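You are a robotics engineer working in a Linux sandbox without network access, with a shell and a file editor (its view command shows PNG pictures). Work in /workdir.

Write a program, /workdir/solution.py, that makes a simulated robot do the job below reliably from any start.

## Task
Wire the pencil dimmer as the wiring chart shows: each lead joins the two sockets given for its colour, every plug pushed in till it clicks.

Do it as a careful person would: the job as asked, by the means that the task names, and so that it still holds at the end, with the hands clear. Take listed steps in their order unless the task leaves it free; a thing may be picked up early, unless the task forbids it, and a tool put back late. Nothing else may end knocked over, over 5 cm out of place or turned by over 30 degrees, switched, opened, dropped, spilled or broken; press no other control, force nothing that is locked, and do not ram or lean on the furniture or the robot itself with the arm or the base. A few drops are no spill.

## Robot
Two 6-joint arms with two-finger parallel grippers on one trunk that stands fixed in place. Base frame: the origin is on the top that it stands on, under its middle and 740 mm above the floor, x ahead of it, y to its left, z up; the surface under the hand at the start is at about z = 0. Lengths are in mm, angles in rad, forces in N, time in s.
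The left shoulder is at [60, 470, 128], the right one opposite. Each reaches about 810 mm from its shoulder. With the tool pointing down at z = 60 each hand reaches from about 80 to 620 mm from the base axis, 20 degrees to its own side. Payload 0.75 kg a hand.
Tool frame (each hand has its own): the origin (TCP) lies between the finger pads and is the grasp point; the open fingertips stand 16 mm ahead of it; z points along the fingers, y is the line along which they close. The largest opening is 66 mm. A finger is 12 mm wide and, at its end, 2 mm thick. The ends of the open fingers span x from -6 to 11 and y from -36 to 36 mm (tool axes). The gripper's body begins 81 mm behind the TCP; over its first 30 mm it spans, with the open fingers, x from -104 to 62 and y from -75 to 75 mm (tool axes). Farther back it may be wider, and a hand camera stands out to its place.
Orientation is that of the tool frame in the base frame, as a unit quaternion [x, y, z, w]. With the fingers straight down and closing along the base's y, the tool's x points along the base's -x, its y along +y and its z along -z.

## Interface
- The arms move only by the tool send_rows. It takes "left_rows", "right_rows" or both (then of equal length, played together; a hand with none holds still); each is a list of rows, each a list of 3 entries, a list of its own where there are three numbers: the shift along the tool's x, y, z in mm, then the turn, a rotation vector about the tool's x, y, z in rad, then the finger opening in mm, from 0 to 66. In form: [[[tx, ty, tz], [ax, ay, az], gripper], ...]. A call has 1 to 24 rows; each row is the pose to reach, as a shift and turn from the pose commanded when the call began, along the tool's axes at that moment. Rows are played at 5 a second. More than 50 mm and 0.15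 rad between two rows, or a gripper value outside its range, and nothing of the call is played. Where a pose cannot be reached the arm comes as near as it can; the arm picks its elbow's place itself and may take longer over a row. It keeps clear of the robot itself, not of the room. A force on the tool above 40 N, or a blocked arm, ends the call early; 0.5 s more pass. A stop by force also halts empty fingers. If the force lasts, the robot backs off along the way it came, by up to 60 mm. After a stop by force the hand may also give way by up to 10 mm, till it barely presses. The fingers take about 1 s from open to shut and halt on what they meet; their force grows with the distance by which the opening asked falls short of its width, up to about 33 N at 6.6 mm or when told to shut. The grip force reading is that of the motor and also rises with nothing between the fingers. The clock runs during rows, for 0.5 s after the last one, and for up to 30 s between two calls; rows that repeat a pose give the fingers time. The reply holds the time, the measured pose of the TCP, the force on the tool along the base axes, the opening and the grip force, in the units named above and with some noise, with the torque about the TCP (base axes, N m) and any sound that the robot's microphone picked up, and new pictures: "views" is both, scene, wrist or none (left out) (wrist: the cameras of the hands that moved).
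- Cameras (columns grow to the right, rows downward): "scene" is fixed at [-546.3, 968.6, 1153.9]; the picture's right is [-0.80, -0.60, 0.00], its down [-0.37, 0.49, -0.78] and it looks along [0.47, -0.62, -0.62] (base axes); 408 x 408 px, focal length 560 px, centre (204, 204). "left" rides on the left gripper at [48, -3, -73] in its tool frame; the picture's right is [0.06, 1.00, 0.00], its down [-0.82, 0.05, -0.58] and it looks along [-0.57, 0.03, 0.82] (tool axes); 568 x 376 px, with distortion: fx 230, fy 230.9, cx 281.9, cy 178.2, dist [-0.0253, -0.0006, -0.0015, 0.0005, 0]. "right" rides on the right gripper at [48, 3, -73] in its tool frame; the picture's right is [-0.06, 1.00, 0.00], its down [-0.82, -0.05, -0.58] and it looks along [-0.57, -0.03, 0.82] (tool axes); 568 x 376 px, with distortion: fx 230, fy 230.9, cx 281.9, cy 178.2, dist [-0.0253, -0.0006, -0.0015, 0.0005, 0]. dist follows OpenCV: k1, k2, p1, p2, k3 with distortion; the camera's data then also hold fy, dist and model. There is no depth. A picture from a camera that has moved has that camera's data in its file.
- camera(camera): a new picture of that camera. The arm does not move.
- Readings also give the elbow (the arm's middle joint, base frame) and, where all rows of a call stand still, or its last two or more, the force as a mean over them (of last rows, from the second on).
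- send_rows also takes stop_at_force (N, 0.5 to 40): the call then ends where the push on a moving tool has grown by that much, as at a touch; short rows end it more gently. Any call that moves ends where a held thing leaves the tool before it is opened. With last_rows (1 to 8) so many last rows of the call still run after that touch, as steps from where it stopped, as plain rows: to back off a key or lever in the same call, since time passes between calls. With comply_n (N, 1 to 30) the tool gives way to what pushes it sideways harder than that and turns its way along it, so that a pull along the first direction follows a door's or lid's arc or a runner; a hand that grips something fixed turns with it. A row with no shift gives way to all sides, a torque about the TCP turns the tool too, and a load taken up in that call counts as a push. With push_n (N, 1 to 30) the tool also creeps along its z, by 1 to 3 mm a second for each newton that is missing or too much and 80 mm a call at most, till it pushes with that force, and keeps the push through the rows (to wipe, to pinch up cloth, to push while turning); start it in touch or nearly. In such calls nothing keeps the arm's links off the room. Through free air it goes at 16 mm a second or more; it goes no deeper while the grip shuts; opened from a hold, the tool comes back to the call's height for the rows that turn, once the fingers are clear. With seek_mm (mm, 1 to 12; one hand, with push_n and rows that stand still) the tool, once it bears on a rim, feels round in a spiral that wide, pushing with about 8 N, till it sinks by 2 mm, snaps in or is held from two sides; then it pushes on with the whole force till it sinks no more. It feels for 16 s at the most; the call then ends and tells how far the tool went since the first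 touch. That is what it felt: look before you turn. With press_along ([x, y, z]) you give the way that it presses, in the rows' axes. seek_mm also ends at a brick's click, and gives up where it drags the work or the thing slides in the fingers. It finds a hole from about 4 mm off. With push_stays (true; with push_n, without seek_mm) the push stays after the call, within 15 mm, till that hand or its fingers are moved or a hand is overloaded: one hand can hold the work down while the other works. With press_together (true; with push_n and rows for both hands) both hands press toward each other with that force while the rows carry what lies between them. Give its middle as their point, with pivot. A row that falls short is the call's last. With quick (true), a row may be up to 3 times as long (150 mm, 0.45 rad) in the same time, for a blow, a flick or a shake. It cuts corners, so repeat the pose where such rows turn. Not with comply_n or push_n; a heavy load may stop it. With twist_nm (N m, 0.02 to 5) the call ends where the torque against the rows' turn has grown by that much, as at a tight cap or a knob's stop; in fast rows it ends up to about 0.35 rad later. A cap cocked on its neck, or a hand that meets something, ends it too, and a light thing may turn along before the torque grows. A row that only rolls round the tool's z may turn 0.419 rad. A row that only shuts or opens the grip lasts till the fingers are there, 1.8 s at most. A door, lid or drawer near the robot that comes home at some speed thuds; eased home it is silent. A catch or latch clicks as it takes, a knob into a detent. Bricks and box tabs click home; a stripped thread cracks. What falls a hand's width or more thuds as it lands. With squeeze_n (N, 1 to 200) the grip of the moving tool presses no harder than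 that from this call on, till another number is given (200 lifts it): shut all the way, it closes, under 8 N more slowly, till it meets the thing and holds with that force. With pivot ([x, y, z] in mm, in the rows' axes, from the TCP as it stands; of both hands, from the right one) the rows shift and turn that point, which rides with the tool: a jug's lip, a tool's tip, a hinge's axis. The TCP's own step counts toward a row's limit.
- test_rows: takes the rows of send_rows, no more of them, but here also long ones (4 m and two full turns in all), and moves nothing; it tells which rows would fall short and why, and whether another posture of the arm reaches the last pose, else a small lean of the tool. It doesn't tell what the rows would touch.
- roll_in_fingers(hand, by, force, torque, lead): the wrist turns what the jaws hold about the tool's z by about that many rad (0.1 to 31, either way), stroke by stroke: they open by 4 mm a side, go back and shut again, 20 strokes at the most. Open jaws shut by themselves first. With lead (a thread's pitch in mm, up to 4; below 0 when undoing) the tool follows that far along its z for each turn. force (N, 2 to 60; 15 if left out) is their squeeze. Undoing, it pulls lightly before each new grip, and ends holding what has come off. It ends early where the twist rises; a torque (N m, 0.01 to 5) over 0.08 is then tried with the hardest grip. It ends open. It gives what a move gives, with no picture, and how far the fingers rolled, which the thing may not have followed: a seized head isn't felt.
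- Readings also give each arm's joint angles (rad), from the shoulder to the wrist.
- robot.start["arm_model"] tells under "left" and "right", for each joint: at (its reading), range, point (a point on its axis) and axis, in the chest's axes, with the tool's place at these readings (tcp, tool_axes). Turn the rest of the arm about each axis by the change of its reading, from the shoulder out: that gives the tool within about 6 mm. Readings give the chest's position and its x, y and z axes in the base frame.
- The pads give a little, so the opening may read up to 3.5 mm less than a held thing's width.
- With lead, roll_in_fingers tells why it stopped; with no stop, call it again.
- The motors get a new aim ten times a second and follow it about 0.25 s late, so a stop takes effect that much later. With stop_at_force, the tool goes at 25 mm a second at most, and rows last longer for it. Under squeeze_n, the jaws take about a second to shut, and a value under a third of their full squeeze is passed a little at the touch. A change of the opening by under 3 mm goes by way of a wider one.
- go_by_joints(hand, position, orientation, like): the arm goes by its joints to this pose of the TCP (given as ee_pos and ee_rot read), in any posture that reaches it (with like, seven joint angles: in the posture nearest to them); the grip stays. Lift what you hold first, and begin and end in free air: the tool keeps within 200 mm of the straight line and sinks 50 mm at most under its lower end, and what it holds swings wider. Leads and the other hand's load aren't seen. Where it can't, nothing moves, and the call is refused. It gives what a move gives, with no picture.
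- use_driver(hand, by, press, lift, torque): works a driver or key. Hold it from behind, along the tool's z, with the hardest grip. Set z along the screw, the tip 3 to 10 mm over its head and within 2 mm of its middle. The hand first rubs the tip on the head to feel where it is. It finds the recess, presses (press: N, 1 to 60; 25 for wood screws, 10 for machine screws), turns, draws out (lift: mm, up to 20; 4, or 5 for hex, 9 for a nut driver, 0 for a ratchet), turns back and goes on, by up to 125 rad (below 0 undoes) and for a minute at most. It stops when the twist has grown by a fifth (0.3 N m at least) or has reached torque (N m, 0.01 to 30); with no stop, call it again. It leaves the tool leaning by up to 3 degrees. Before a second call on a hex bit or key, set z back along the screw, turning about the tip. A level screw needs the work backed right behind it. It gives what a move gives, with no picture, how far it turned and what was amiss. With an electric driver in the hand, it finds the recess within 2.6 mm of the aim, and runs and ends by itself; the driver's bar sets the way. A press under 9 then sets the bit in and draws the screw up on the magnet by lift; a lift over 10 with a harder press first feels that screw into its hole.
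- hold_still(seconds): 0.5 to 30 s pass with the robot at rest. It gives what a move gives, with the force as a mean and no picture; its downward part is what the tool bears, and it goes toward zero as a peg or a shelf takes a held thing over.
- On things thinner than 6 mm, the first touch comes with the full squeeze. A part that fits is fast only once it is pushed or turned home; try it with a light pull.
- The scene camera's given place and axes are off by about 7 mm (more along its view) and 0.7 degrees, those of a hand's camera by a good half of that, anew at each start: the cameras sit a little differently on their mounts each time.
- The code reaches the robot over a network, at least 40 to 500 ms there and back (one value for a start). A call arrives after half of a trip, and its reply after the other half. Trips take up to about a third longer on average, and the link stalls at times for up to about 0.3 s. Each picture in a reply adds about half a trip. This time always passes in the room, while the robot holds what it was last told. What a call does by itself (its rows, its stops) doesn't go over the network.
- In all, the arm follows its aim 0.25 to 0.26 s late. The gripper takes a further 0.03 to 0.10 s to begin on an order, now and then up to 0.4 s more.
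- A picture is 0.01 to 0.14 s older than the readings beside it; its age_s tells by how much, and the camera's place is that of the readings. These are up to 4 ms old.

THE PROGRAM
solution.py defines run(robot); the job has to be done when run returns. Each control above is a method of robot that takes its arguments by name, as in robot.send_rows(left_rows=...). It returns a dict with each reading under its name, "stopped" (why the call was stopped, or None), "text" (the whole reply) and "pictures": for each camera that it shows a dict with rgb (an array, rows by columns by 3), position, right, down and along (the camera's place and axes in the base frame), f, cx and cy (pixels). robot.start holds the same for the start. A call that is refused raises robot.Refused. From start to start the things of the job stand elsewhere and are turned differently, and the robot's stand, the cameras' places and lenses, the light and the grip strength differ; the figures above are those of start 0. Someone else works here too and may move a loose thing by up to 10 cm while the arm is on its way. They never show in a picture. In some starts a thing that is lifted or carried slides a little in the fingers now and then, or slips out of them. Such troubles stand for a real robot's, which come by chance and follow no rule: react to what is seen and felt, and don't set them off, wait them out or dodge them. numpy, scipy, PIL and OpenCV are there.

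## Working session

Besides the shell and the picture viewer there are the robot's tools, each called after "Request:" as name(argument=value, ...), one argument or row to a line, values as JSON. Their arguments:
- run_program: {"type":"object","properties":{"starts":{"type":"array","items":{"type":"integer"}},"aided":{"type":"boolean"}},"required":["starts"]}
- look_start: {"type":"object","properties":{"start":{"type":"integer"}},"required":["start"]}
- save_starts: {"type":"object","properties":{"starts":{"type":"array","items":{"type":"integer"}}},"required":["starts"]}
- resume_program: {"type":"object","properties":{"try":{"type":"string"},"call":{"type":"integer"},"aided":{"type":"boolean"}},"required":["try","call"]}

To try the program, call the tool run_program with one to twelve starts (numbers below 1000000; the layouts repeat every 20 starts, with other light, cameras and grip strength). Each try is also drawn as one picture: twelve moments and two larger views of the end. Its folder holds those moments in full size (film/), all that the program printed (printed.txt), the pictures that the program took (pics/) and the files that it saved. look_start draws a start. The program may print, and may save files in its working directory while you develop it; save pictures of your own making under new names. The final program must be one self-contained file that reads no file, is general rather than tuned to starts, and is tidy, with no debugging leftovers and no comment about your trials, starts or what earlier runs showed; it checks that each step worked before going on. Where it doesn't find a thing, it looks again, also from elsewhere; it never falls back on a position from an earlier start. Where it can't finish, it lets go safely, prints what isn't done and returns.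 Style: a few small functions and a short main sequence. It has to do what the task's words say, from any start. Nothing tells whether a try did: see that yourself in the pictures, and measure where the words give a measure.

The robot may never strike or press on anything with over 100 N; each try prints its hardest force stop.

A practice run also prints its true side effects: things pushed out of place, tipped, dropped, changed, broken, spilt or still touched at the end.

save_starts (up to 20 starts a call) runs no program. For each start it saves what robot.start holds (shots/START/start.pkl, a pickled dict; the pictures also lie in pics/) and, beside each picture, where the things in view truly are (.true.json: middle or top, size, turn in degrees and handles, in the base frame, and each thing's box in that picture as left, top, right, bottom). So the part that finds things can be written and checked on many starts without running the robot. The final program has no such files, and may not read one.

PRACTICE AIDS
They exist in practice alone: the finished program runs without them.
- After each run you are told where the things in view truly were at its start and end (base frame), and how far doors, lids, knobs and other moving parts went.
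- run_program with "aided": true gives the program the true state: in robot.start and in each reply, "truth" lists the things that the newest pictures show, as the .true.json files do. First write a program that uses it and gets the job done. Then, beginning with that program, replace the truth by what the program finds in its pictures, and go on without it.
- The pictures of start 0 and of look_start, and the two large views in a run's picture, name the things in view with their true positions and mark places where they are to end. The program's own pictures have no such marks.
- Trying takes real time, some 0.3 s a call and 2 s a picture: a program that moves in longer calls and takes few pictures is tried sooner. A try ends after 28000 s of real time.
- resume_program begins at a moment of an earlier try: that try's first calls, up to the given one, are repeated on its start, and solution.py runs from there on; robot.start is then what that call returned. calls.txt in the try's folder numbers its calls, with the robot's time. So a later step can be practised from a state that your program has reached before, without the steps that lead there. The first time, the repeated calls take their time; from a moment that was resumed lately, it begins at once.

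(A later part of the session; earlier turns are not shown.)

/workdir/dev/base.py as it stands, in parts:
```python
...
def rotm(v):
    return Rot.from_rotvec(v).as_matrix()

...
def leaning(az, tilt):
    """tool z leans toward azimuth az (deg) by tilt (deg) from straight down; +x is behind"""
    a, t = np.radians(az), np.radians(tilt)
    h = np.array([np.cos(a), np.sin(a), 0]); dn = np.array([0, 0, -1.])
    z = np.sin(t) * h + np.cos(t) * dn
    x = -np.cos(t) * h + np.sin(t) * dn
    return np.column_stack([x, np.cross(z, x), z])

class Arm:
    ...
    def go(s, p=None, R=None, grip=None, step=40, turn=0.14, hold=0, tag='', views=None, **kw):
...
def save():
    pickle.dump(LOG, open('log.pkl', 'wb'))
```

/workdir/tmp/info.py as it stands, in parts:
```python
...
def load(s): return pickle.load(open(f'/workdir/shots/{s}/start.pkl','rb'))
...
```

View /workdir/tmp/v.png

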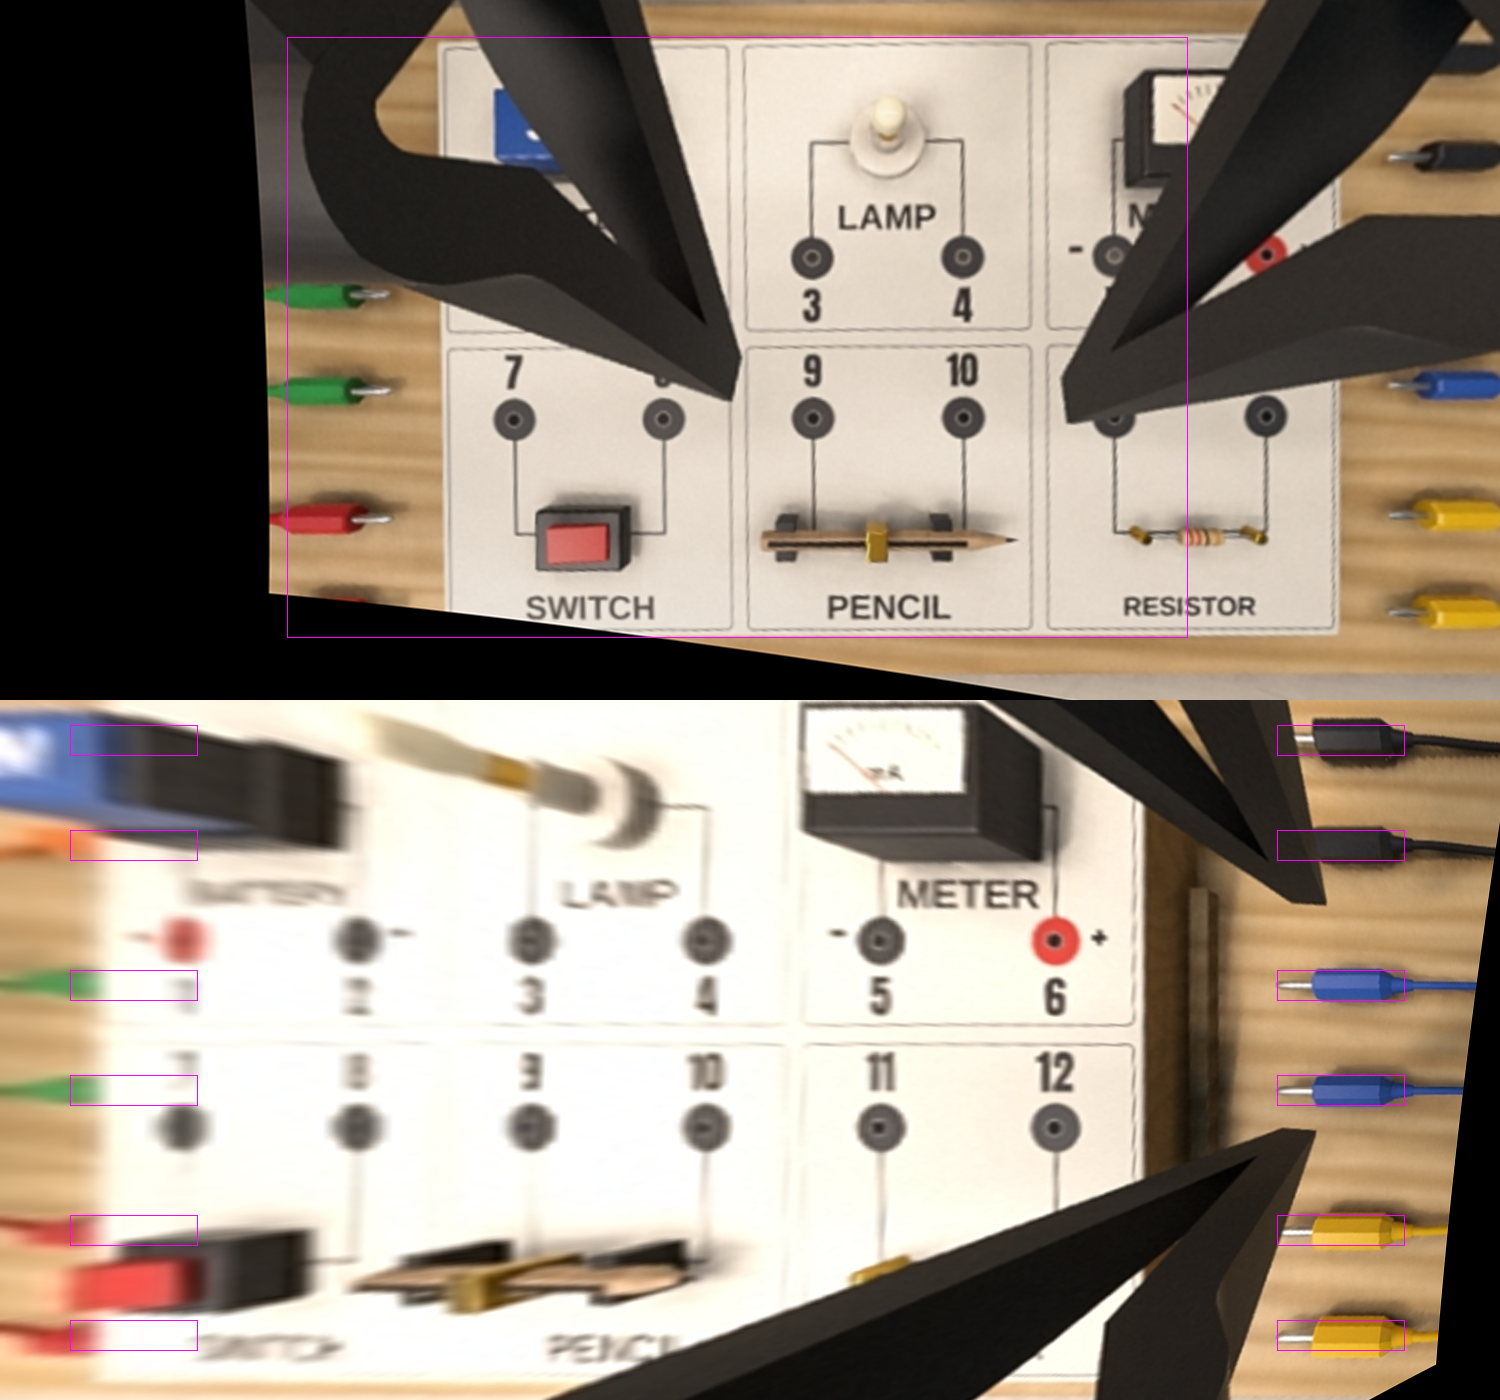

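```bash
cd /workdir && cat >> dev/base.py <<'E'

SH = {'left': np.array([60, 470, 128.]), 'right': np.array([60, -470, 128.])}
LIM = np.array([[-3.054, 3.054], [-1.815, 1.2217], [0.035, 3.107], [-3.054, 3.054], [-1.8326, 2.199], [-3.054, 3.054]])
def Rz(a): c, s = np.cos(a), np.sin(a); return np.array([[c, -s, 0], [s, c, 0], [0, 0, 1.]])
def Ry(a): c, s = np.cos(a), np.sin(a); return np.array([[c, 0, s], [0, 1., 0], [-s, 0, c]])
def ik(side, p, R):
    w = np.asarray(p) - 199.8 * R[:, 2] - SH[side]
    q0 = np.arctan2(w[1], w[0]); r = np.hypot(w[0], w[1]); D = np.hypot(r, w[2])
    a = np.hypot(59.55, 300); b = 300; g = np.arctan2(59.55, 300)
    if D > a + b: return None
    e = np.arccos((D * D - a * a - b * b) / (2 * a * b))
    q1 = np.arctan2(r, w[2]) - np.arctan2(b * np.sin(e), a + b * np.cos(e)) - g
    q2 = e + g
    M = (Rz(q0) @ Ry(q1 + q2)).T @ R
    return np.array([q0, q1, q2, np.arctan2(M[1, 2], M[0, 2]), np.arccos(M[2, 2]), np.arctan2(M[2, 1], -M[2, 0])])
def feasible(side, p, R, m=0.08):
    q = ik(side, p, R)
    return q is not None and q[2] > 0.45 and np.all(q > LIM[:, 0] + m) and np.all(q < LIM[:, 1] - m)
E
cat > dev/e2.py <<'E'
def run(robot):
    L, R = Arm(robot, 'left'), Arm(robot, 'right')
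    rng = np.random.default_rng(1)
    y0 = np.mean([t['centre'][1] for t in robot.start['truth'] if t['name'] in ('green patch lead', 'blue patch lead')])
    try:
        L.go([300, 300, 230], leaning(0, 0))
        for A, sg in ((R, -1), (L, 1)):
            A.go([300, y0 + sg * 90, 130], leaning(-sg * 10, -30), views='wrist', tag='f66')
            for g in (40, 22, 66):
                A.go(grip=g, hold=1, views='wrist', tag=f'f{g}')
            n = 0
            while n < 22:
                az = -sg * rng.uniform(-100, 110); tl = rng.uniform(-45, 35)
                p = np.array([rng.uniform(220, 370), y0 + sg * rng.uniform(0, 280), rng.uniform(100, 190)])
                Rm = leaning(az, tl) @ rotm([rng.uniform(-.2, .2), 0, 0])
                c = p + Rm @ [48, 0, -73]; a = Rm @ [-.57, 0, .82]
                hit = c + a * (36 - c[2]) / a[2]
                if not feasible(A.side, p, Rm) or abs(hit[0] - 335) > 70 or abs(hit[1] - y0) > 130: continue
                if ik(A.side, p, Rm)[4] < 0.4: continue
                n += 1
                A.go(p, Rm, views='wrist', tag='cal', hold=2)
            if A is R:
                A.go([330, y0 - 60, 120], leaning(180, -40) if False else leaning(0, 45), tag='st', hold=3)
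                for ax in range(3):
                    for d in (2, 2, 2, 2, 2, 2, -2, -2, -2, -2, -2, -2):
                        A.go(A.cp + np.eye(3)[ax] * d, tag=f'st{ax}')
                for k in range(3): A.go(hold=5, tag='wait')
            A.go([300, sg * 330, 230], leaning(0, 0))
    finally:
        save()
E
cat dev/base.py dev/e2.py > solution.py
```

```text
(no output)
```

Request:
run_program(
  starts=[0,3,17],
  aided=true,
)

```text
start 0: the program ran to its end; ended at 192 s after 96 calls; force stops 2, the hardest at 40 N; side effects: none; picture: runs/004_start0/film.png
truly, at the start (base frame, mm): red patch lead middle [237.0, 240.0, 15.0]; red banana plug middle [216.0, 146.0, 18.0], turned 178.0 degrees; red banana plug middle [258.0, 146.0, 18.0], turned 178.0 degrees; yellow patch lead middle [237.0, -430.0, 15.0]; yellow banana plug middle [216.0, -336.0, 18.0], turned 178.0 degrees; yellow banana plug middle [258.0, -336.0, 18.0], turned 178.0 degrees; green patch lead middle [335.0, 240.0, 15.0]; green banana plug middle [314.0, 146.0, 18.0], turned 178.0 degrees; green banana plug middle [356.0, 146.0, 18.0], turned 178.0 degrees; blue patch lead middle [335.0, -430.0, 15.0]; blue banana plug middle [314.0, -336.0, 18.0], turned 178.0 degrees; blue banana plug middle [356.0, -336.0, 18.0], turned 178.0 degrees; orange patch lead middle [433.0, 240.0, 15.0]; orange banana plug middle [412.0, 146.0, 18.0], turned 178.0 degrees; orange banana plug middle [454.0, 146.0, 18.0], turned 178.0 degrees; black patch lead middle [433.0, -430.0, 15.0]
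truly, at the end (base frame, mm): red patch lead middle [237.0, 240.0, 15.0]; red banana plug middle [216.0, 146.0, 18.0], turned 179.0 degrees; red banana plug middle [258.0, 146.0, 18.0], turned 179.0 degrees; yellow patch lead middle [237.0, -430.0, 15.0]; yellow banana plug middle [216.0, -337.0, 18.0], turned 179.0 degrees; yellow banana plug middle [258.0, -337.0, 18.0], turned 179.0 degrees; green patch lead middle [335.0, 240.0, 15.0]; green banana plug middle [314.0, 146.0, 18.0], turned 179.0 degrees; green banana plug middle [356.0, 146.0, 18.0], turned 179.0 degrees; blue patch lead middle [335.0, -430.0, 15.0]; blue banana plug middle [314.0, -337.0, 18.0], turned 179.0 degrees; blue banana plug middle [356.0, -337.0, 18.0], turned 179.0 degrees; orange patch lead middle [433.0, 240.0, 15.0]; orange banana plug middle [412.0, 146.0, 18.0], turned 179.0 degrees; black patch lead middle [433.0, -430.0, 15.0]; pink wiping cloth middle [276.0, 458.0, 26.0], its own corners [[311.0, 370.0, 14.0], [299.0, 441.0, 5.0], [241.0, 581.0, 46.0], [314.0, 399.0, 37.0]], 24% lying open
r [ -1.56  -2.06 -16.31] [ 1.14  1.59 -0.41] F [ 18.7 -21.    0.7] w 65.5 q [0.87 0.66 0.   1.02 0.37 1.36 1.67]
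cal left t 149.6 p [338.8  -9.1 103.2] err [113.5   75.84  -0.84] [-13.97  23.24  12.3 ] F [ 3.5 -1.1 -6. ] w 65.5 q [0.96 0.65 0.   1.03 0.23 1.34 1.74]
cal left t 151.6 p [377.   18.8 163. ] err [131.79  92.8  -15.41] [-14.89  23.33  11.44] F [ 17.  -16.    0.2] w 65.5 q [0.72 0.62 0.   1.03 0.72 1.44 1.56]
cal left t 155.3 p [391.7  -1.5  93.6] err [109.48  83.93 -22.69] [-14.25  23.56  11.85] F [ 14.9 -15.1  -1.4] w 65.5 q [ 0.85  0.52  0.    1.39  0.45  0.8  -0.07]
cal left t 160.5 p [390.6  58.7  85.7] err [ 92.78  83.   -40.  ] [-15.06  23.53  11.26] F [ 14.  -10.6  -4.5] w 65.5 q [0.64 0.42 0.   1.74 1.15 0.8  1.85]
cal left t 166.1 p [359.2 191.9 117.7] err [ 83.61  88.2  -59.01] [-15.4   23.66  11.43] F [13.9 -6.3 -1.2] w 65.5 q [ 0.48  0.09  0.    1.98  0.74  0.95 -0.97]
cal left t 169.0 p [367.5  41.4 188.6] err [130.25 101.04   0.8 ] [-16.07  22.1   11.36] F [-14.4  15.4  -6.3] w 65.5 q [0.78 0.47 0.   1.12 0.48 1.4  0.72]
cal left t 172.6 p [423.7 262.2  59.3] err [  53.82   90.18 -100.77] [-16.56  22.15  11.21] F [-8.6  0.6  2.5] w 65.5 q [ 0.16  0.44  0.    1.78  0.87  1.27 -1.84]
cal left t 176.5 p [354.8  81.2 179.2] err [120.06  96.37  -6.7 ] [-16.25  22.25  11.23] F [-14.   13.   -4.7] w 65.5 q [0.74 0.41 0.   1.24 0.47 1.47 0.99]
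cal left t 178.7 p [340.5 100.  168.3] err [111.1   90.95  -9.46] [-16.31  22.29  11.56] F [-14.2  12.7  -4.9] w 65.5 q [0.73 0.53 0.   1.1  0.47 1.76 0.39]
cal left t 180.8 p [371.1  45.5 105.2] err [96.6  77.89 -5.1 ] [-16.51  22.1   10.91] F [ 2.6 -0.6  5.4] w 65.5 q [0.76 0.62 0.   1.13 0.49 1.41 0.89]
cal left t 183.4 p [384.2 124.8 109. ] err [ 94.65  89.21 -52.38] [-14.99  23.58  11.7 ] F [10.2 -9.5 -2.6] w 65.5 q [ 0.67  0.53  0.    1.25  0.37  1.51 -0.03]
cal left t 185.6 p [441.7 100.2  83.4] err [ 84.28  95.92 -54.1 ] [-15.79  22.56  11.17] F [-16.6  10.1  -0.4] w 65.5 q [ 0.59  0.65  0.    1.16  0.52  1.35 -0.8 ]
cal left t 187.3 p [399.3  60.7  64.2] err [ 87.84  83.53 -46.59] [-14.81  23.86  11.49] F [ 14.4 -13.9  -1.8] w 65.5 q [ 0.76  0.62  0.    1.24  0.35  1.21 -0.31]
cal left t 189.3 p [379.1 199.   89.6] err [ 75.9   87.81 -72.21] [-15.64  23.4   11.3 ] F [13.8 -5.3 -4.8] w 65.5 q [ 0.34  0.31  0.    1.88  0.93  1.18 -1.25]
 left t 192.2 p [343.1 423.7 104.5] err [  43.1   93.7 -125.5] [-16.82  23.21  10.79] F [-4.7 -1.7 -6. ] w 65.5 q [-0.05  0.1   0.    1.96  0.3   1.49  0.05]

start 3: the program ran to its end; ended at 181 s after 96 calls; force stops 4, the hardest at 40 N; side effects: none; picture: runs/004_start3/film.png
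truly, at the start (base frame, mm): red patch lead middle [240.0, 239.0, 15.0]; red banana plug middle [217.0, 146.0, 18.0], turned 177.0 degrees; red banana plug middle [259.0, 145.0, 18.0], turned 177.0 degrees; yellow patch lead middle [229.0, -430.0, 15.0]; yellow banana plug middle [209.0, -337.0, 18.0], turned 177.0 degrees; yellow banana plug middle [251.0, -338.0, 18.0], turned 177.0 degrees; green patch lead middle [337.0, 237.0, 15.0]; green banana plug middle [315.0, 144.0, 18.0], turned 177.0 degrees; green banana plug middle [357.0, 144.0, 18.0], turned 177.0 degrees; blue patch lead middle [327.0, -432.0, 15.0]; blue banana plug middle [307.0, -338.0, 18.0], turned 177.0 degrees; blue banana plug middle [349.0, -339.0, 18.0], turned 177.0 degrees; orange patch lead middle [435.0, 236.0, 15.0]; orange banana plug middle [413.0, 143.0, 18.0], turned 177.0 degrees; orange banana plug middle [455.0, 142.0, 18.0], turned 177.0 degrees; black patch lead middle [424.0, -433.0, 15.0]
truly, at the end (base frame, mm): red patch lead middle [240.0, 239.0, 15.0]; red banana plug middle [217.0, 146.0, 18.0], turned 178.0 degrees; red banana plug middle [259.0, 145.0, 18.0], turned 171.0 degrees; yellow patch lead middle [229.0, -430.0, 15.0]; green patch lead middle [337.0, 237.0, 15.0]; green banana plug middle [315.0, 144.0, 18.0], turned 171.0 degrees; green banana plug middle [357.0, 144.0, 18.0], turned 171.0 degrees; blue patch lead middle [327.0, -432.0, 15.0]; blue banana plug middle [307.0, -338.0, 18.0], turned 178.0 degrees; blue banana plug middle [349.0, -339.0, 18.0], turned 179.0 degrees; orange patch lead middle [435.0, 236.0, 15.0]; orange banana plug middle [413.0, 143.0, 18.0], turned 171.0 degrees; orange banana plug middle [455.0, 142.0, 18.0],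 turned 171.0 degrees; black patch lead middle [424.0, -433.0, 15.0]; black banana plug middle [405.0, -340.0, 18.0], turned 179.0 degrees; black banana plug middle [447.0, -341.0, 18.0], turned 179.0 degrees
 110.1] err [ -0.06  -2.86 -15.91] [ 1.33  1.85 -0.11] F [ 17.3 -21.    1.5] w 65.7 q [0.87 0.68 0.   0.99 0.37 1.38 1.69]
cal left t 139.4 p [332.6 -19.5 107.8] err [107.3   67.94   3.76] [-13.16  20.94  11.59] F [-2.8 12.2 -7.6] w 65.7 q [1.   0.67 0.   0.98 0.19 1.36 1.77]
cal left t 141.2 p [368.1   7.9 158.7] err [122.89  84.4  -19.71] [-13.11  20.9   10.99] F [ 16.6 -17.8   0.7] w 65.7 q [0.76 0.62 0.   1.02 0.67 1.42 1.59]
cal left t 144.9 p [383.  -10.   91.3] err [100.78  77.93 -24.99] [-12.57  21.62  11.17] F [ 13.9 -16.2  -1.8] w 65.7 q [ 0.89  0.53  0.    1.37  0.39  0.79 -0.02]
cal left t 150.0 p [384.8  49.7  88.8] err [ 86.98  76.5  -36.9 ] [-13.51  20.95   9.88] F [ 12.1 -10.2  -3.7] w 65.7 q [0.68 0.41 0.   1.72 1.1  0.76 1.88]
cal left t 155.5 p [354.  182.8 118.6] err [ 78.41  81.6  -58.11] [-14.03  21.69  10.51] F [12.7 -8.  -2. ] w 65.7 q [ 0.52  0.07  0.    1.98  0.7   0.92 -0.93]
cal left t 158.4 p [358.1  28.5 187.2] err [120.85  90.64  -0.6 ] [-14.52  20.17  10.25] F [-13.5  15.6  -6.3] w 65.7 q [0.82 0.48 0.   1.09 0.43 1.4  0.75]
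cal left t 161.9 p [422.  255.3  68.3] err [ 52.12  85.78 -91.77] [-14.88  19.48  10.4 ] F [ 0.7 -1.8  4.1] w 65.7 q [ 0.19  0.4   0.    1.79  0.84  1.24 -1.82]
cal left t 165.8 p [344.4  72.5 177.6] err [109.66  90.17  -8.3 ] [-14.7   20.17  10.25] F [-12.3  13.1  -5.5] w 65.7 q [0.78 0.4  0.   1.24 0.42 1.45 1.02]
cal left t 167.8 p [331.8  89.3 166.6] err [102.4   82.75 -11.16] [-14.91  20.06  10.77] F [-10.5   9.1  -2.6] w 65.7 q [0.78 0.53 0.   1.09 0.43 1.74 0.42]
cal left t 169.9 p [364.   38.6 102.2] err [89.5  73.49 -8.1 ] [-14.83  19.98  10.23] F [1.4 0.1 4.9] w 65.7 q [0.8  0.62 0.   1.13 0.44 1.4  0.92]
cal left t 172.4 p [378.8 115.4 109.5] err [ 89.25  82.31 -51.88] [-13.38  21.73  10.89] F [ 15.5 -14.1  -1.5] w 65.7 q [0.7  0.53 0.   1.24 0.33 1.51 0.  ]
cal left t 174.5 p [437.5  90.   87. ] err [ 80.08  88.22 -50.5 ] [-14.38  20.33  10.56] F [-16.4  10.8  -1.5] w 65.7 q [ 0.62  0.65  0.    1.15  0.48  1.34 -0.77]
cal left t 176.1 p [394.9  52.7  65.1] err [ 83.44  78.03 -45.69] [-13.22  21.63  10.66] F [ 14.7 -14.5  -0.6] w 65.7 q [ 0.79  0.62  0.    1.23  0.3   1.2  -0.28]
cal left t 178.0 p [372.4 189.5  95. ] err [ 69.2   80.81 -66.81] [-13.99  21.25  10.48] F [12.7 -5.7 -5. ] w 65.7 q [ 0.38  0.28  0.    1.88  0.9   1.15 -1.21]
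 left t 180.9 p [341.7 416.5 114.2] err [  41.7   86.5 -115.8] [-15.51  21.18  10.19] F [-4.1 -0.4 -6.5] w 65.7 q [-0.01  0.06  0.    1.96  0.29  1.48  0.09]

start 17: the program ran to its end; ended at 224 s after 96 calls; force stops 2, the hardest at 40 N; side effects: none; picture: runs/004_start17/film.png
truly, at the start (base frame, mm): red patch lead middle [237.0, 240.0, 15.0]; red banana plug middle [216.0, 146.0, 18.0], turned 178.0 degrees; red banana plug middle [258.0, 146.0, 18.0], turned 178.0 degrees; yellow patch lead middle [237.0, -430.0, 15.0]; yellow banana plug middle [216.0, -336.0, 18.0], turned 178.0 degrees; yellow banana plug middle [258.0, -336.0, 18.0], turned 178.0 degrees; green patch lead middle [335.0, 240.0, 15.0]; green banana plug middle [314.0, 146.0, 18.0], turned 178.0 degrees; green banana plug middle [356.0, 146.0, 18.0], turned 178.0 degrees; blue patch lead middle [335.0, -430.0, 15.0]; blue banana plug middle [314.0, -336.0, 18.0], turned 178.0 degrees; blue banana plug middle [356.0, -336.0, 18.0], turned 178.0 degrees; orange patch lead middle [433.0, 240.0, 15.0]; orange banana plug middle [412.0, 146.0, 18.0], turned 178.0 degrees; orange banana plug middle [454.0, 146.0, 18.0], turned 178.0 degrees; black patch lead middle [433.0, -430.0, 15.0]
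truly, at the end (base frame, mm): red patch lead middle [237.0, 240.0, 15.0]; red banana plug middle [216.0, 146.0, 18.0], turned 179.0 degrees; red banana plug middle [258.0, 146.0, 18.0], turned 179.0 degrees; yellow patch lead middle [237.0, -430.0, 15.0]; yellow banana plug middle [216.0, -337.0, 18.0], turned 179.0 degrees; yellow banana plug middle [258.0, -337.0, 18.0], turned 179.0 degrees; green patch lead middle [335.0, 240.0, 15.0]; green banana plug middle [314.0, 146.0, 18.0], turned 177.0 degrees; green banana plug middle [356.0, 146.0, 18.0], turned 176.0 degrees; blue patch lead middle [335.0, -430.0, 15.0]; blue banana plug middle [314.0, -337.0, 18.0], turned 179.0 degrees; blue banana plug middle [356.0, -337.0, 18.0], turned 179.0 degrees; orange patch lead middle [433.0, 240.0, 15.0]; orange banana plug middle [412.0, 146.0, 18.0], turned 177.0 degrees; orange banana plug middle [454.0, 146.0, 18.0], turned 176.0 degrees; black patch lead middle [433.0, -430.0, 15.0]
r [ -1.76  -2.56 -15.81] [ 1.01  1.5  -0.65] F [ 15.2 -18.2   0.6] w 65.3 q [0.87 0.66 0.   1.02 0.38 1.36 1.67]
cal left t 176.1 p [333.1 -12.8 103.2] err [107.8   72.14  -0.84] [-13.94  23.36  11.83] F [ 6.5 -7.9 -2.9] w 65.3 q [0.98 0.66 0.   1.02 0.23 1.34 1.74]
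cal left t 178.4 p [375.1  18.4 162.5] err [129.89  92.4  -15.91] [-14.83  22.88  11.72] F [ 15.8 -15.6   0.5] w 65.3 q [0.73 0.61 0.   1.05 0.71 1.42 1.57]
cal left t 182.6 p [389.9  -3.1  93.3] err [107.68  82.33 -22.99] [-14.34  23.33  11.72] F [ 13.7 -14.2  -2.2] w 65.3 q [ 0.85  0.52  0.    1.39  0.46  0.79 -0.07]
cal left t 188.2 p [389.7  57.1  86.3] err [ 91.88  81.4  -39.4 ] [-14.97  22.95  11.09] F [12.2 -9.6 -4.6] w 65.3 q [0.65 0.42 0.   1.74 1.15 0.79 1.85]
cal left t 194.1 p [357.9 190.  117.2] err [ 82.31  86.3  -59.51] [-15.68  23.42  11.27] F [12.8 -5.5 -2.3] w 65.3 q [ 0.48  0.09  0.    1.99  0.74  0.94 -0.98]
cal left t 197.5 p [365.9  37.4 190.8] err [128.65  97.04   3.  ] [-16.07  21.85  11.27] F [-9.5  7.8 -1.8] w 65.3 q [0.78 0.47 0.   1.1  0.48 1.41 0.73]
cal left t 201.4 p [418.9 260.7  59.6] err [  49.02   88.68 -100.47] [-16.32  22.17  11.04] F [-12.9   0.1   1.6] w 65.3 q [ 0.17  0.43  0.    1.8   0.87  1.26 -1.84]
cal left t 205.8 p [352.7  78.8 177.7] err [117.96  93.97  -8.2 ] [-16.21  21.78  11.12] F [-12.7  11.6  -5.1] w 65.3 q [0.75 0.41 0.   1.24 0.46 1.46 1.  ]
cal left t 208.3 p [338.4  96.5 168.5] err [109.    87.45  -9.26] [-16.41  21.95  11.22] F [-11.9  10.2  -3.1] w 65.3 q [0.74 0.53 0.   1.1  0.47 1.75 0.39]
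cal left t 210.8 p [368.1  43.4 102.2] err [93.6  75.79 -8.1 ] [-16.27  21.86  11.03] F [-2.5  3.4  3.4] w 65.3 q [0.77 0.62 0.   1.14 0.48 1.4  0.9 ]
cal left t 213.8 p [382.3 122.6 107.3] err [ 92.75  87.01 -54.08] [-15.13  23.52  11.47] F [ 16.5 -12.2  -1.3] w 65.3 q [ 0.67  0.53  0.    1.26  0.37  1.5  -0.03]
cal left t 216.3 p [440.2  96.5  82.4] err [ 82.78  92.22 -55.1 ] [-15.76  22.39  11.09] F [-15.5   9.    1.5] w 65.3 q [ 0.59  0.65  0.    1.16  0.52  1.34 -0.8 ]
cal left t 218.5 p [398.5  58.5  64.1] err [ 87.04  81.33 -46.69] [-15.03  23.58  11.73] F [ 13.6 -12.6  -3. ] w 65.3 q [ 0.76  0.62  0.    1.25  0.35  1.2  -0.3 ]
cal left t 220.8 p [376.  195.7  89. ] err [ 72.8   84.51 -72.81] [-15.44  23.11  11.44] F [13.2 -5.4 -5.7] w 65.3 q [ 0.35  0.3   0.    1.89  0.93  1.17 -1.24]
 left t 224.2 p [342.4 421.2 104.7] err [  42.4   91.2 -125.3] [-16.93  22.84  10.9 ] F [-3.5 -0.3 -6.2] w 65.3 q [-0.04  0.1   0.    1.96  0.31  1.48  0.06]
```

```bash
cd /workdir; for s in 0 3 17; do grep -n -A1 STOPPED runs/004_start$s/printed.txt | cut -c1-190; done; grep -E "^(st|wait)" runs/004_start0/printed.txt | sed 's/ w 6.*//;s/right //' | cut -c1-120; python3 - <<'E'
import pickle
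L=pickle.load(open('/workdir/runs/004_start0/log.pkl','rb'))
known=('time_s','left_','right_','chest','left joints','right joints')
for i,e in enumerate(L):
    for l in e['r']['text'].split('\n'):
        if not l.startswith(known): print(i,e['tag'],e['side'],l)
E
```

```text
19:STOPPED stopped in row 8 (right hand): the force on the tool passed its limit at 40 N (the readings are from after the stop); the commanded pose is now the measured one
20-cal right t 54.4 p [ 286.4 -153.5   62.6] err [0. 0. 0.] [0. 0. 0.] F [-6.8 -9.4 -0.8] w 65.5 q [ 1.    0.04  0.    2.16 -0.19  0.56 -1.28]
--
76:STOPPED stopped in row 11 (left hand): the force on the tool passed its limit at 40 N (the readings are from after the stop) (hand on the other arm); the commanded pose is now the measure
77-cal left t 133.5 p [267.3  75.8 200. ] err [0. 0. 0.] [0. 0. 0.] F [-10.6  14.2  -6.8] w 65.5 q [0.91 0.52 0.   1.01 0.44 1.92 1.2 ]
19:STOPPED stopped in row 8 (right hand): the force on the tool passed its limit at 40 N (the readings are from after the stop); the commanded pose is now the measured one
20-cal right t 52.9 p [ 280.6 -159.7   61.9] err [0. 0. 0.] [0. 0. 0.] F [-6.9 -9.9 -0.7] w 65.5 q [ 1.    0.02  0.    2.2  -0.19  0.54 -1.34]
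--
76:STOPPED stopped in row 10 (left hand): the force on the tool passed its limit at 40 N (the readings are from after the stop) (hand on the other arm); the commanded pose is now the measure
77-cal left t 128.8 p [262.2  69.3 195. ] err [0. 0. 0.] [0. 0. 0.] F [-9.3  7.4 -6.6] w 65.7 q [0.92 0.53 0.   1.01 0.46 1.92 1.28]
78:STOPPED stopped in row 5 (left hand): the force on the tool passed its limit at 40 N (the readings are from after the stop) (hand on the other arm); the commanded pose is now the measured
79-cal left t 130.3 p [264.7  63.5 186.3] err [0. 0. 0.] [0. 0. 0.] F [-10.9  14.2  -7.6] w 65.7 q [0.95 0.51 0.   1.04 0.38 1.83 1.02]
80:STOPPED stopped in row 3 (left hand): the force on the tool passed its limit at 40 N (the readings are from after the stop) (hand on the other arm); the commanded pose is now the measured
81-cal left t 131.5 p [258.4  63.9 180.8] err [0. 0. 0.] [0. 0. 0.] F [-10.7  15.   -9. ] w 65.7 q [0.96 0.46 0.   1.13 0.36 1.75 0.91]
19:STOPPED stopped in row 7 (right hand): the force on the tool passed its limit at 40 N (the readings are from after the stop); the commanded pose is now the measured one
20-cal right t 61.4 p [ 288.1 -149.8   64.3] err [0. 0. 0.] [0. 0. 0.] F [-6.9 -9.4 -0.6] w 63.7 q [ 1.    0.05  0.    2.15 -0.18  0.56 -1.26]
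--
76:STOPPED stopped in row 10 (left hand): the force on the tool passed its limit at 40 N (the readings are from after the stop) (hand on the other arm); the commanded pose is now the measure
77-cal left t 157.4 p [270.2  76.3 194.1] err [0. 0. 0.] [0. 0. 0.] F [-8.8 10.7 -5.8] w 65.3 q [0.9  0.52 0.   1.02 0.43 1.92 1.24]
st t 79.2 p [ 128.7 -142.4  157. ] err [-201.3   12.6   37. ] [ 11.34   7.77 159.5 ] F [0.3 2.8 4.2]
st0 t 80.1 p [ 128.2 -142.7  156.6] err [-203.8   12.3   36.6] [ 11.55   7.98 159.41] F [3.3 1.7 4.2]
st0 t 80.9 p [ 126.7 -142.2  156.8] err [-207.3   12.8   36.8] [ 11.86   8.01 159.65] F [3.2 2.8 4.3]
st0 t 81.8 p [ 124.7 -142.   156.3] err [-211.3   13.    36.3] [ 11.93   8.17 159.67] F [5.  3.5 3.6]
st0 t 82.7 p [ 122.8 -141.4  155.7] err [-215.2   13.6   35.7] [ 12.08   8.32 159.7 ] F [6.  4.9 4.2]
st0 t 83.6 p [ 120.7 -140.6  155.8] err [-219.3   14.4   35.8] [ 12.22   8.52 159.63] F [5.6 3.3 3.1]
st0 t 84.5 p [ 119.  -140.4  155. ] err [-223.    14.6   35. ] [ 12.29   8.68 159.64] F [6.8 6.3 2.7]
st0 t 85.3 p [ 118.8 -140.4  154.9] err [-221.2   14.6   34.9] [ 12.29   8.74 159.53] F [2.5 4.9 0.1]
st0 t 86.2 p [ 119.8 -140.6  155.1] err [-218.2   14.4   35.1] [ 12.28   8.8  159.43] F [ 0.4  3.5 -0.7]
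st0 t 87.1 p [ 121.7 -141.3  155.2] err [-214.3   13.7   35.2] [ 12.28   8.64 159.39] F [-0.8  3.3  0.3]
st0 t 88.0 p [ 123.2 -142.4  155. ] err [-210.8   12.6   35. ] [ 12.26   8.55 159.25] F [-0.7  2.3 -1.3]
st0 t 88.9 p [ 125.  -143.7  155.1] err [-207.    11.3   35.1] [ 12.27   8.7  159.28] F [-4.7 -2.4 -0.6]
st0 t 89.7 p [ 126.7 -144.9  155.1] err [-203.3   10.1   35.1] [ 12.27   8.7  159.28] F [-4.2 -3.6 -1.2]
st1 t 90.6 p [ 127.2 -145.4  155.1] err [-202.8    7.6   35.1] [ 12.26   8.55 159.25] F [0.6 3.6 0.7]
st1 t 91.5 p [ 126.8 -146.1  154.4] err [-203.2    4.9   34.4] [ 12.48   8.7  159.26] F [4.6 8.3 1.5]
st1 t 92.5 p [ 126.7 -147.7  153.2] err [-203.3    1.3   33.2] [ 12.63   9.   159.33] F [4.8 8.5 0.6]
st1 t 93.3 p [ 125.4 -149.4  151.3] err [-204.6   -2.4   31.3] [ 12.84   9.42 159.16] F [ 6.3 10.7 -0.5]
st1 t 94.2 p [ 125.2 -150.8  151.2] err [-204.8   -5.8   31.2] [ 12.85   9.73 159.23] F [ 7.8 11.6 -2. ]
st1 t 95.1 p [ 124.6 -153.   151.2] err [-205.4  -10.    31.2] [ 12.99   9.57 159.19] F [ 7.2 11.4 -2.5]
st1 t 96.0 p [ 124.6 -153.2  151.2] err [-205.4   -8.2   31.2] [ 12.99   9.57 159.19] F [ 3.8  6.1 -3.2]
st1 t 96.8 p [ 124.6 -153.2  151.3] err [-205.4   -6.2   31.3] [ 12.99   9.57 159.19] F [-0.7 -2.7 -3.4]
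st1 t 97.7 p [ 124.7 -153.   151.5] err [-205.3   -4.    31.5] [ 12.84   9.42 159.16] F [-5.  -5.9 -4.2]
st1 t 98.5 p [ 125.6 -151.7  152.8] err [-204.4   -0.7   32.8] [ 12.63   9.06 159.22] F [-5.9 -7.8 -2.9]
st1 t 99.4 p [ 126.6 -149.3  154.6] err [-203.4    3.7   34.6] [ 12.28   8.59 159.5 ] F [ -6.7 -10.6  -1.8]
st1 t 100.3 p [ 126.9 -147.6  154.4] err [-203.1    7.4   34.4] [ 12.28   8.59 159.5 ] F [ -6.8 -11.3   0. ]
st2 t 101.2 p [ 128.2 -146.   156.2] err [-201.8    9.    34.2] [ 12.06   8.49 159.38] F [-7.5 -9.7 -2.6]
st2 t 102.1 p [ 127.9 -146.1  157.2] err [-202.1    8.9   33.2] [ 12.12   8.7  159.29] F [-6.9 -8.8 -3.7]
st2 t 103.0 p [ 127.8 -146.1  157.7] err [-202.2    8.9   31.7] [ 12.43   8.94 159.46] F [-6.9 -8.1 -3.8]
st2 t 103.9 p [ 128.2 -145.5  159.7] err [-201.8    9.5   31.7] [ 12.43   8.94 159.46] F [-5.2 -7.8 -4.4]
st2 t 104.8 p [ 128.9 -144.6  161.5] err [-201.1   10.4   31.5] [ 12.42   9.   159.35] F [-6.  -8.3 -4.4]
st2 t 105.7 p [ 128.6 -144.9  162.1] err [-201.4   10.1   30.1] [ 12.5    9.31 159.4 ] F [-6.4 -5.3 -5.1]
st2 t 106.5 p [ 128.7 -144.7  162.3] err [-201.3   10.3   32.3] [ 12.49   9.16 159.37] F [-2.7 -5.  -2.8]
st2 t 107.4 p [ 129.3 -144.2  162.2] err [-200.7   10.8   34.2] [ 12.27   8.85 159.32] F [2.2 0.6 1.9]
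st2 t 108.3 p [ 129.5 -144.   161.9] err [-200.5   11.    35.9] [ 12.28   8.59 159.5 ] F [3.6 4.1 2.2]
st2 t 109.1 p [ 129.5 -143.8  161. ] err [-200.5   11.2   37. ] [ 12.07   8.22 159.56] F [4.  4.2 4.5]
st2 t 110.0 p [ 129.2 -144.3  159.7] err [-200.8   10.7   37.7] [ 12.06   8.28 159.45] F [2.6 2.9 4.6]
st2 t 110.9 p [ 129.6 -143.6  158.2] err [-200.4   11.4   38.2] [ 11.7    8.13 159.44] F [2.5 0.9 6.3]
wait t 112.8 p [ 129.3 -143.7  157.8] err [-200.7   11.3   37.8] [ 11.84   8.12 159.44] F [ 2.5 -0.6  4.6]
wait t 114.6 p [ 129.2 -143.9  157.5] err [-200.8   11.1   37.5] [ 11.92   8.28 159.45] F [ 1.3 -0.2  4.5]
wait t 116.5 p [ 129.1 -144.   157.2] err [-200.9   11.    37.2] [ 12.06   8.28 159.45] F [ 0.3 -0.8  3.2]
8 cal right right hand out of reach, approached as far as the arm can: row 16 (row 16: joint 6 at its end (1 is at the shoulder); short by 3.0 mm and 0.14 rad)
9 cal right right hand out of reach, approached as far as the arm can: row 1 (row 1: joint 6 at its end (1 is at the shoulder); short by 1.0 mm and 0.14 rad)
13 cal right right hand out of reach, approached as far as the arm can: row 6 (row 6: the arm is stretched; short by 13.0 mm and 0.14 rad)
18 cal right stops so far: 1, the hardest at 40 N
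18 cal right stopped in row 8 (right hand): the force on the tool passed its limit at 40 N (the readings are from after the stop); the commanded pose is now the measured one
19 cal right stops so far: 1, the hardest at 40 N
20 cal right stops so far: 1, the hardest at 40 N
21 cal right right hand out of reach, approached as far as the arm can: row 18 (row 18: joint 6 at its end (1 is at the shoulder); short by 3.0 mm and 0.122 rad)
21 cal right stops so far: 1, the hardest at 40 N
22 cal right right hand out of reach, approached as far as the arm can: row 1 (row 1: joint 6 at its end (1 is at the shoulder); short by 12.0 mm and 0.122 rad)
22 cal right stops so far: 1, the hardest at 40 N
23 cal right stops so far: 1, the hardest at 40 N
24 cal right right hand out of reach, approached as far as the arm can: row 2 (row 2: joint 6 at its end (1 is at the shoulder); short by 7.0 mm and 0.14 rad)
24 cal right stops so far: 1, the hardest at 40 N
25 cal right stops so far: 1, the hardest at 40 N
26 cal right stops so far: 1, the hardest at 40 N
27 st right stops so far: 1, the hardest at 40 N
28 st0 right stops so far: 1, the hardest at 40 N
29 st0 right stops so far: 1, the hardest at 40 N
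30 st0 right stops so far: 1, the hardest at 40 N
31 st0 right stops so far: 1, the hardest at 40 N
32 st0 right stops so far: 1, the hardest at 40 N
33 st0 right stops so far: 1, the hardest at 40 N
34 st0 right stops so far: 1, the hardest at 40 N
35 st0 right stops so far: 1, the hardest at 40 N
36 st0 right stops so far: 1, the hardest at 40 N
37 st0 right stops so far: 1, the hardest at 40 N
38 st0 right stops so far: 1, the hardest at 40 N
39 st0 right stops so far: 1, the hardest at 40 N
40 st1 right stops so far: 1, the hardest at 40 N
41 st1 right stops so far: 1, the hardest at 40 N
42 st1 right stops so far: 1, the hardest at 40 N
43 st1 right stops so far: 1, the hardest at 40 N
44 st1 right stops so far: 1, the hardest at 40 N
45 st1 right stops so far: 1, the hardest at 40 N
46 st1 right stops so far: 1, the hardest at 40 N
47 st1 right stops so far: 1, the hardest at 40 N
48 st1 right stops so far: 1, the hardest at 40 N
49 st1 right stops so far: 1, the hardest at 40 N
50 st1 right stops so far: 1, the hardest at 40 N
51 st1 right stops so far: 1, the hardest at 40 N
52 st2 right stops so far: 1, the hardest at 40 N
53 st2 right stops so far: 1, the hardest at 40 N
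54 st2 right stops so far: 1, the hardest at 40 N
55 st2 right stops so far: 1, the hardest at 40 N
56 st2 right stops so far: 1, the hardest at 40 N
57 st2 right stops so far: 1, the hardest at 40 N
58 st2 right stops so far: 1, the hardest at 40 N
59 st2 right stops so far: 1, the hardest at 40 N
60 st2 right stops so far: 1, the hardest at 40 N
61 st2 right stops so far: 1, the hardest at 40 N
62 st2 right stops so far: 1, the hardest at 40 N
63 st2 right stops so far: 1, the hardest at 40 N
64 wait right stops so far: 1, the hardest at 40 N
65 wait right stops so far: 1, the hardest at 40 N
66 wait right stops so far: 1, the hardest at 40 N
67  right right hand out of reach, approached as far as the arm can: row 6 (row 6: joint 5 at its end (1 is at the shoulder); short by 17.0 mm and 0.07 rad)
67  right stops so far: 1, the hardest at 40 N
68 f66 left left hand out of reach, approached as far as the arm can: row 9 (row 9: joint 5 at its end (1 is at the shoulder); short by 22.0 mm and 0.035 rad)
68 f66 left stops so far: 1, the hardest at 40 N
69 f40 left stops so far: 1, the hardest at 40 N
70 f22 left stops so far: 1, the hardest at 40 N
71 f66 left stops so far: 1, the hardest at 40 N
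72 cal left left hand out of reach, approached as far as the arm can: row 2 (row 2: the arm would meet the other arm; short by 11.0 mm and 0.122 rad)
72 cal left stops so far: 1, the hardest at 40 N
73 cal left stops so far: 1, the hardest at 40 N
74 cal left stops so far: 2, the hardest at 40 N
74 cal left stopped in row 11 (left hand): the force on the tool passed its limit at 40 N (the readings are from after the stop) (hand on the other arm); the commanded pose is now the measured one
75 cal left stops so far: 2, the hardest at 40 N
76 cal left stops so far: 2, the hardest at 40 N
77 cal left stops so far: 2, the hardest at 40 N
78 cal left stops so far: 2, the hardest at 40 N
79 cal left stops so far: 2, the hardest at 40 N
80 cal left left hand out of reach, approached as far as the arm can: row 2 (row 2: the arm would meet the other arm; short by 32.0 mm and 0.122 rad)
80 cal left the left forearm leant on something, up to 9 N
80 cal left stops so far: 2, the hardest at 40 N
81 cal left stops so far: 2, the hardest at 40 N
82 cal left stops so far: 2, the hardest at 40 N
83 cal left stops so far: 2, the hardest at 40 N
84 cal left stops so far: 2, the hardest at 40 N
85 cal left stops so far: 2, the hardest at 40 N
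86 cal left stops so far: 2, the hardest at 40 N
87 cal left stops so far: 2, the hardest at 40 N
88 cal left stops so far: 2, the hardest at 40 N
89 cal left stops so far: 2, the hardest at 40 N
90 cal left stops so far: 2, the hardest at 40 N
91 cal left stops so far: 2, the hardest at 40 N
92 cal left stops so far: 2, the hardest at 40 N
93 cal left stops so far: 2, the hardest at 40 N
94  left stops so far: 2, the hardest at 40 N
```

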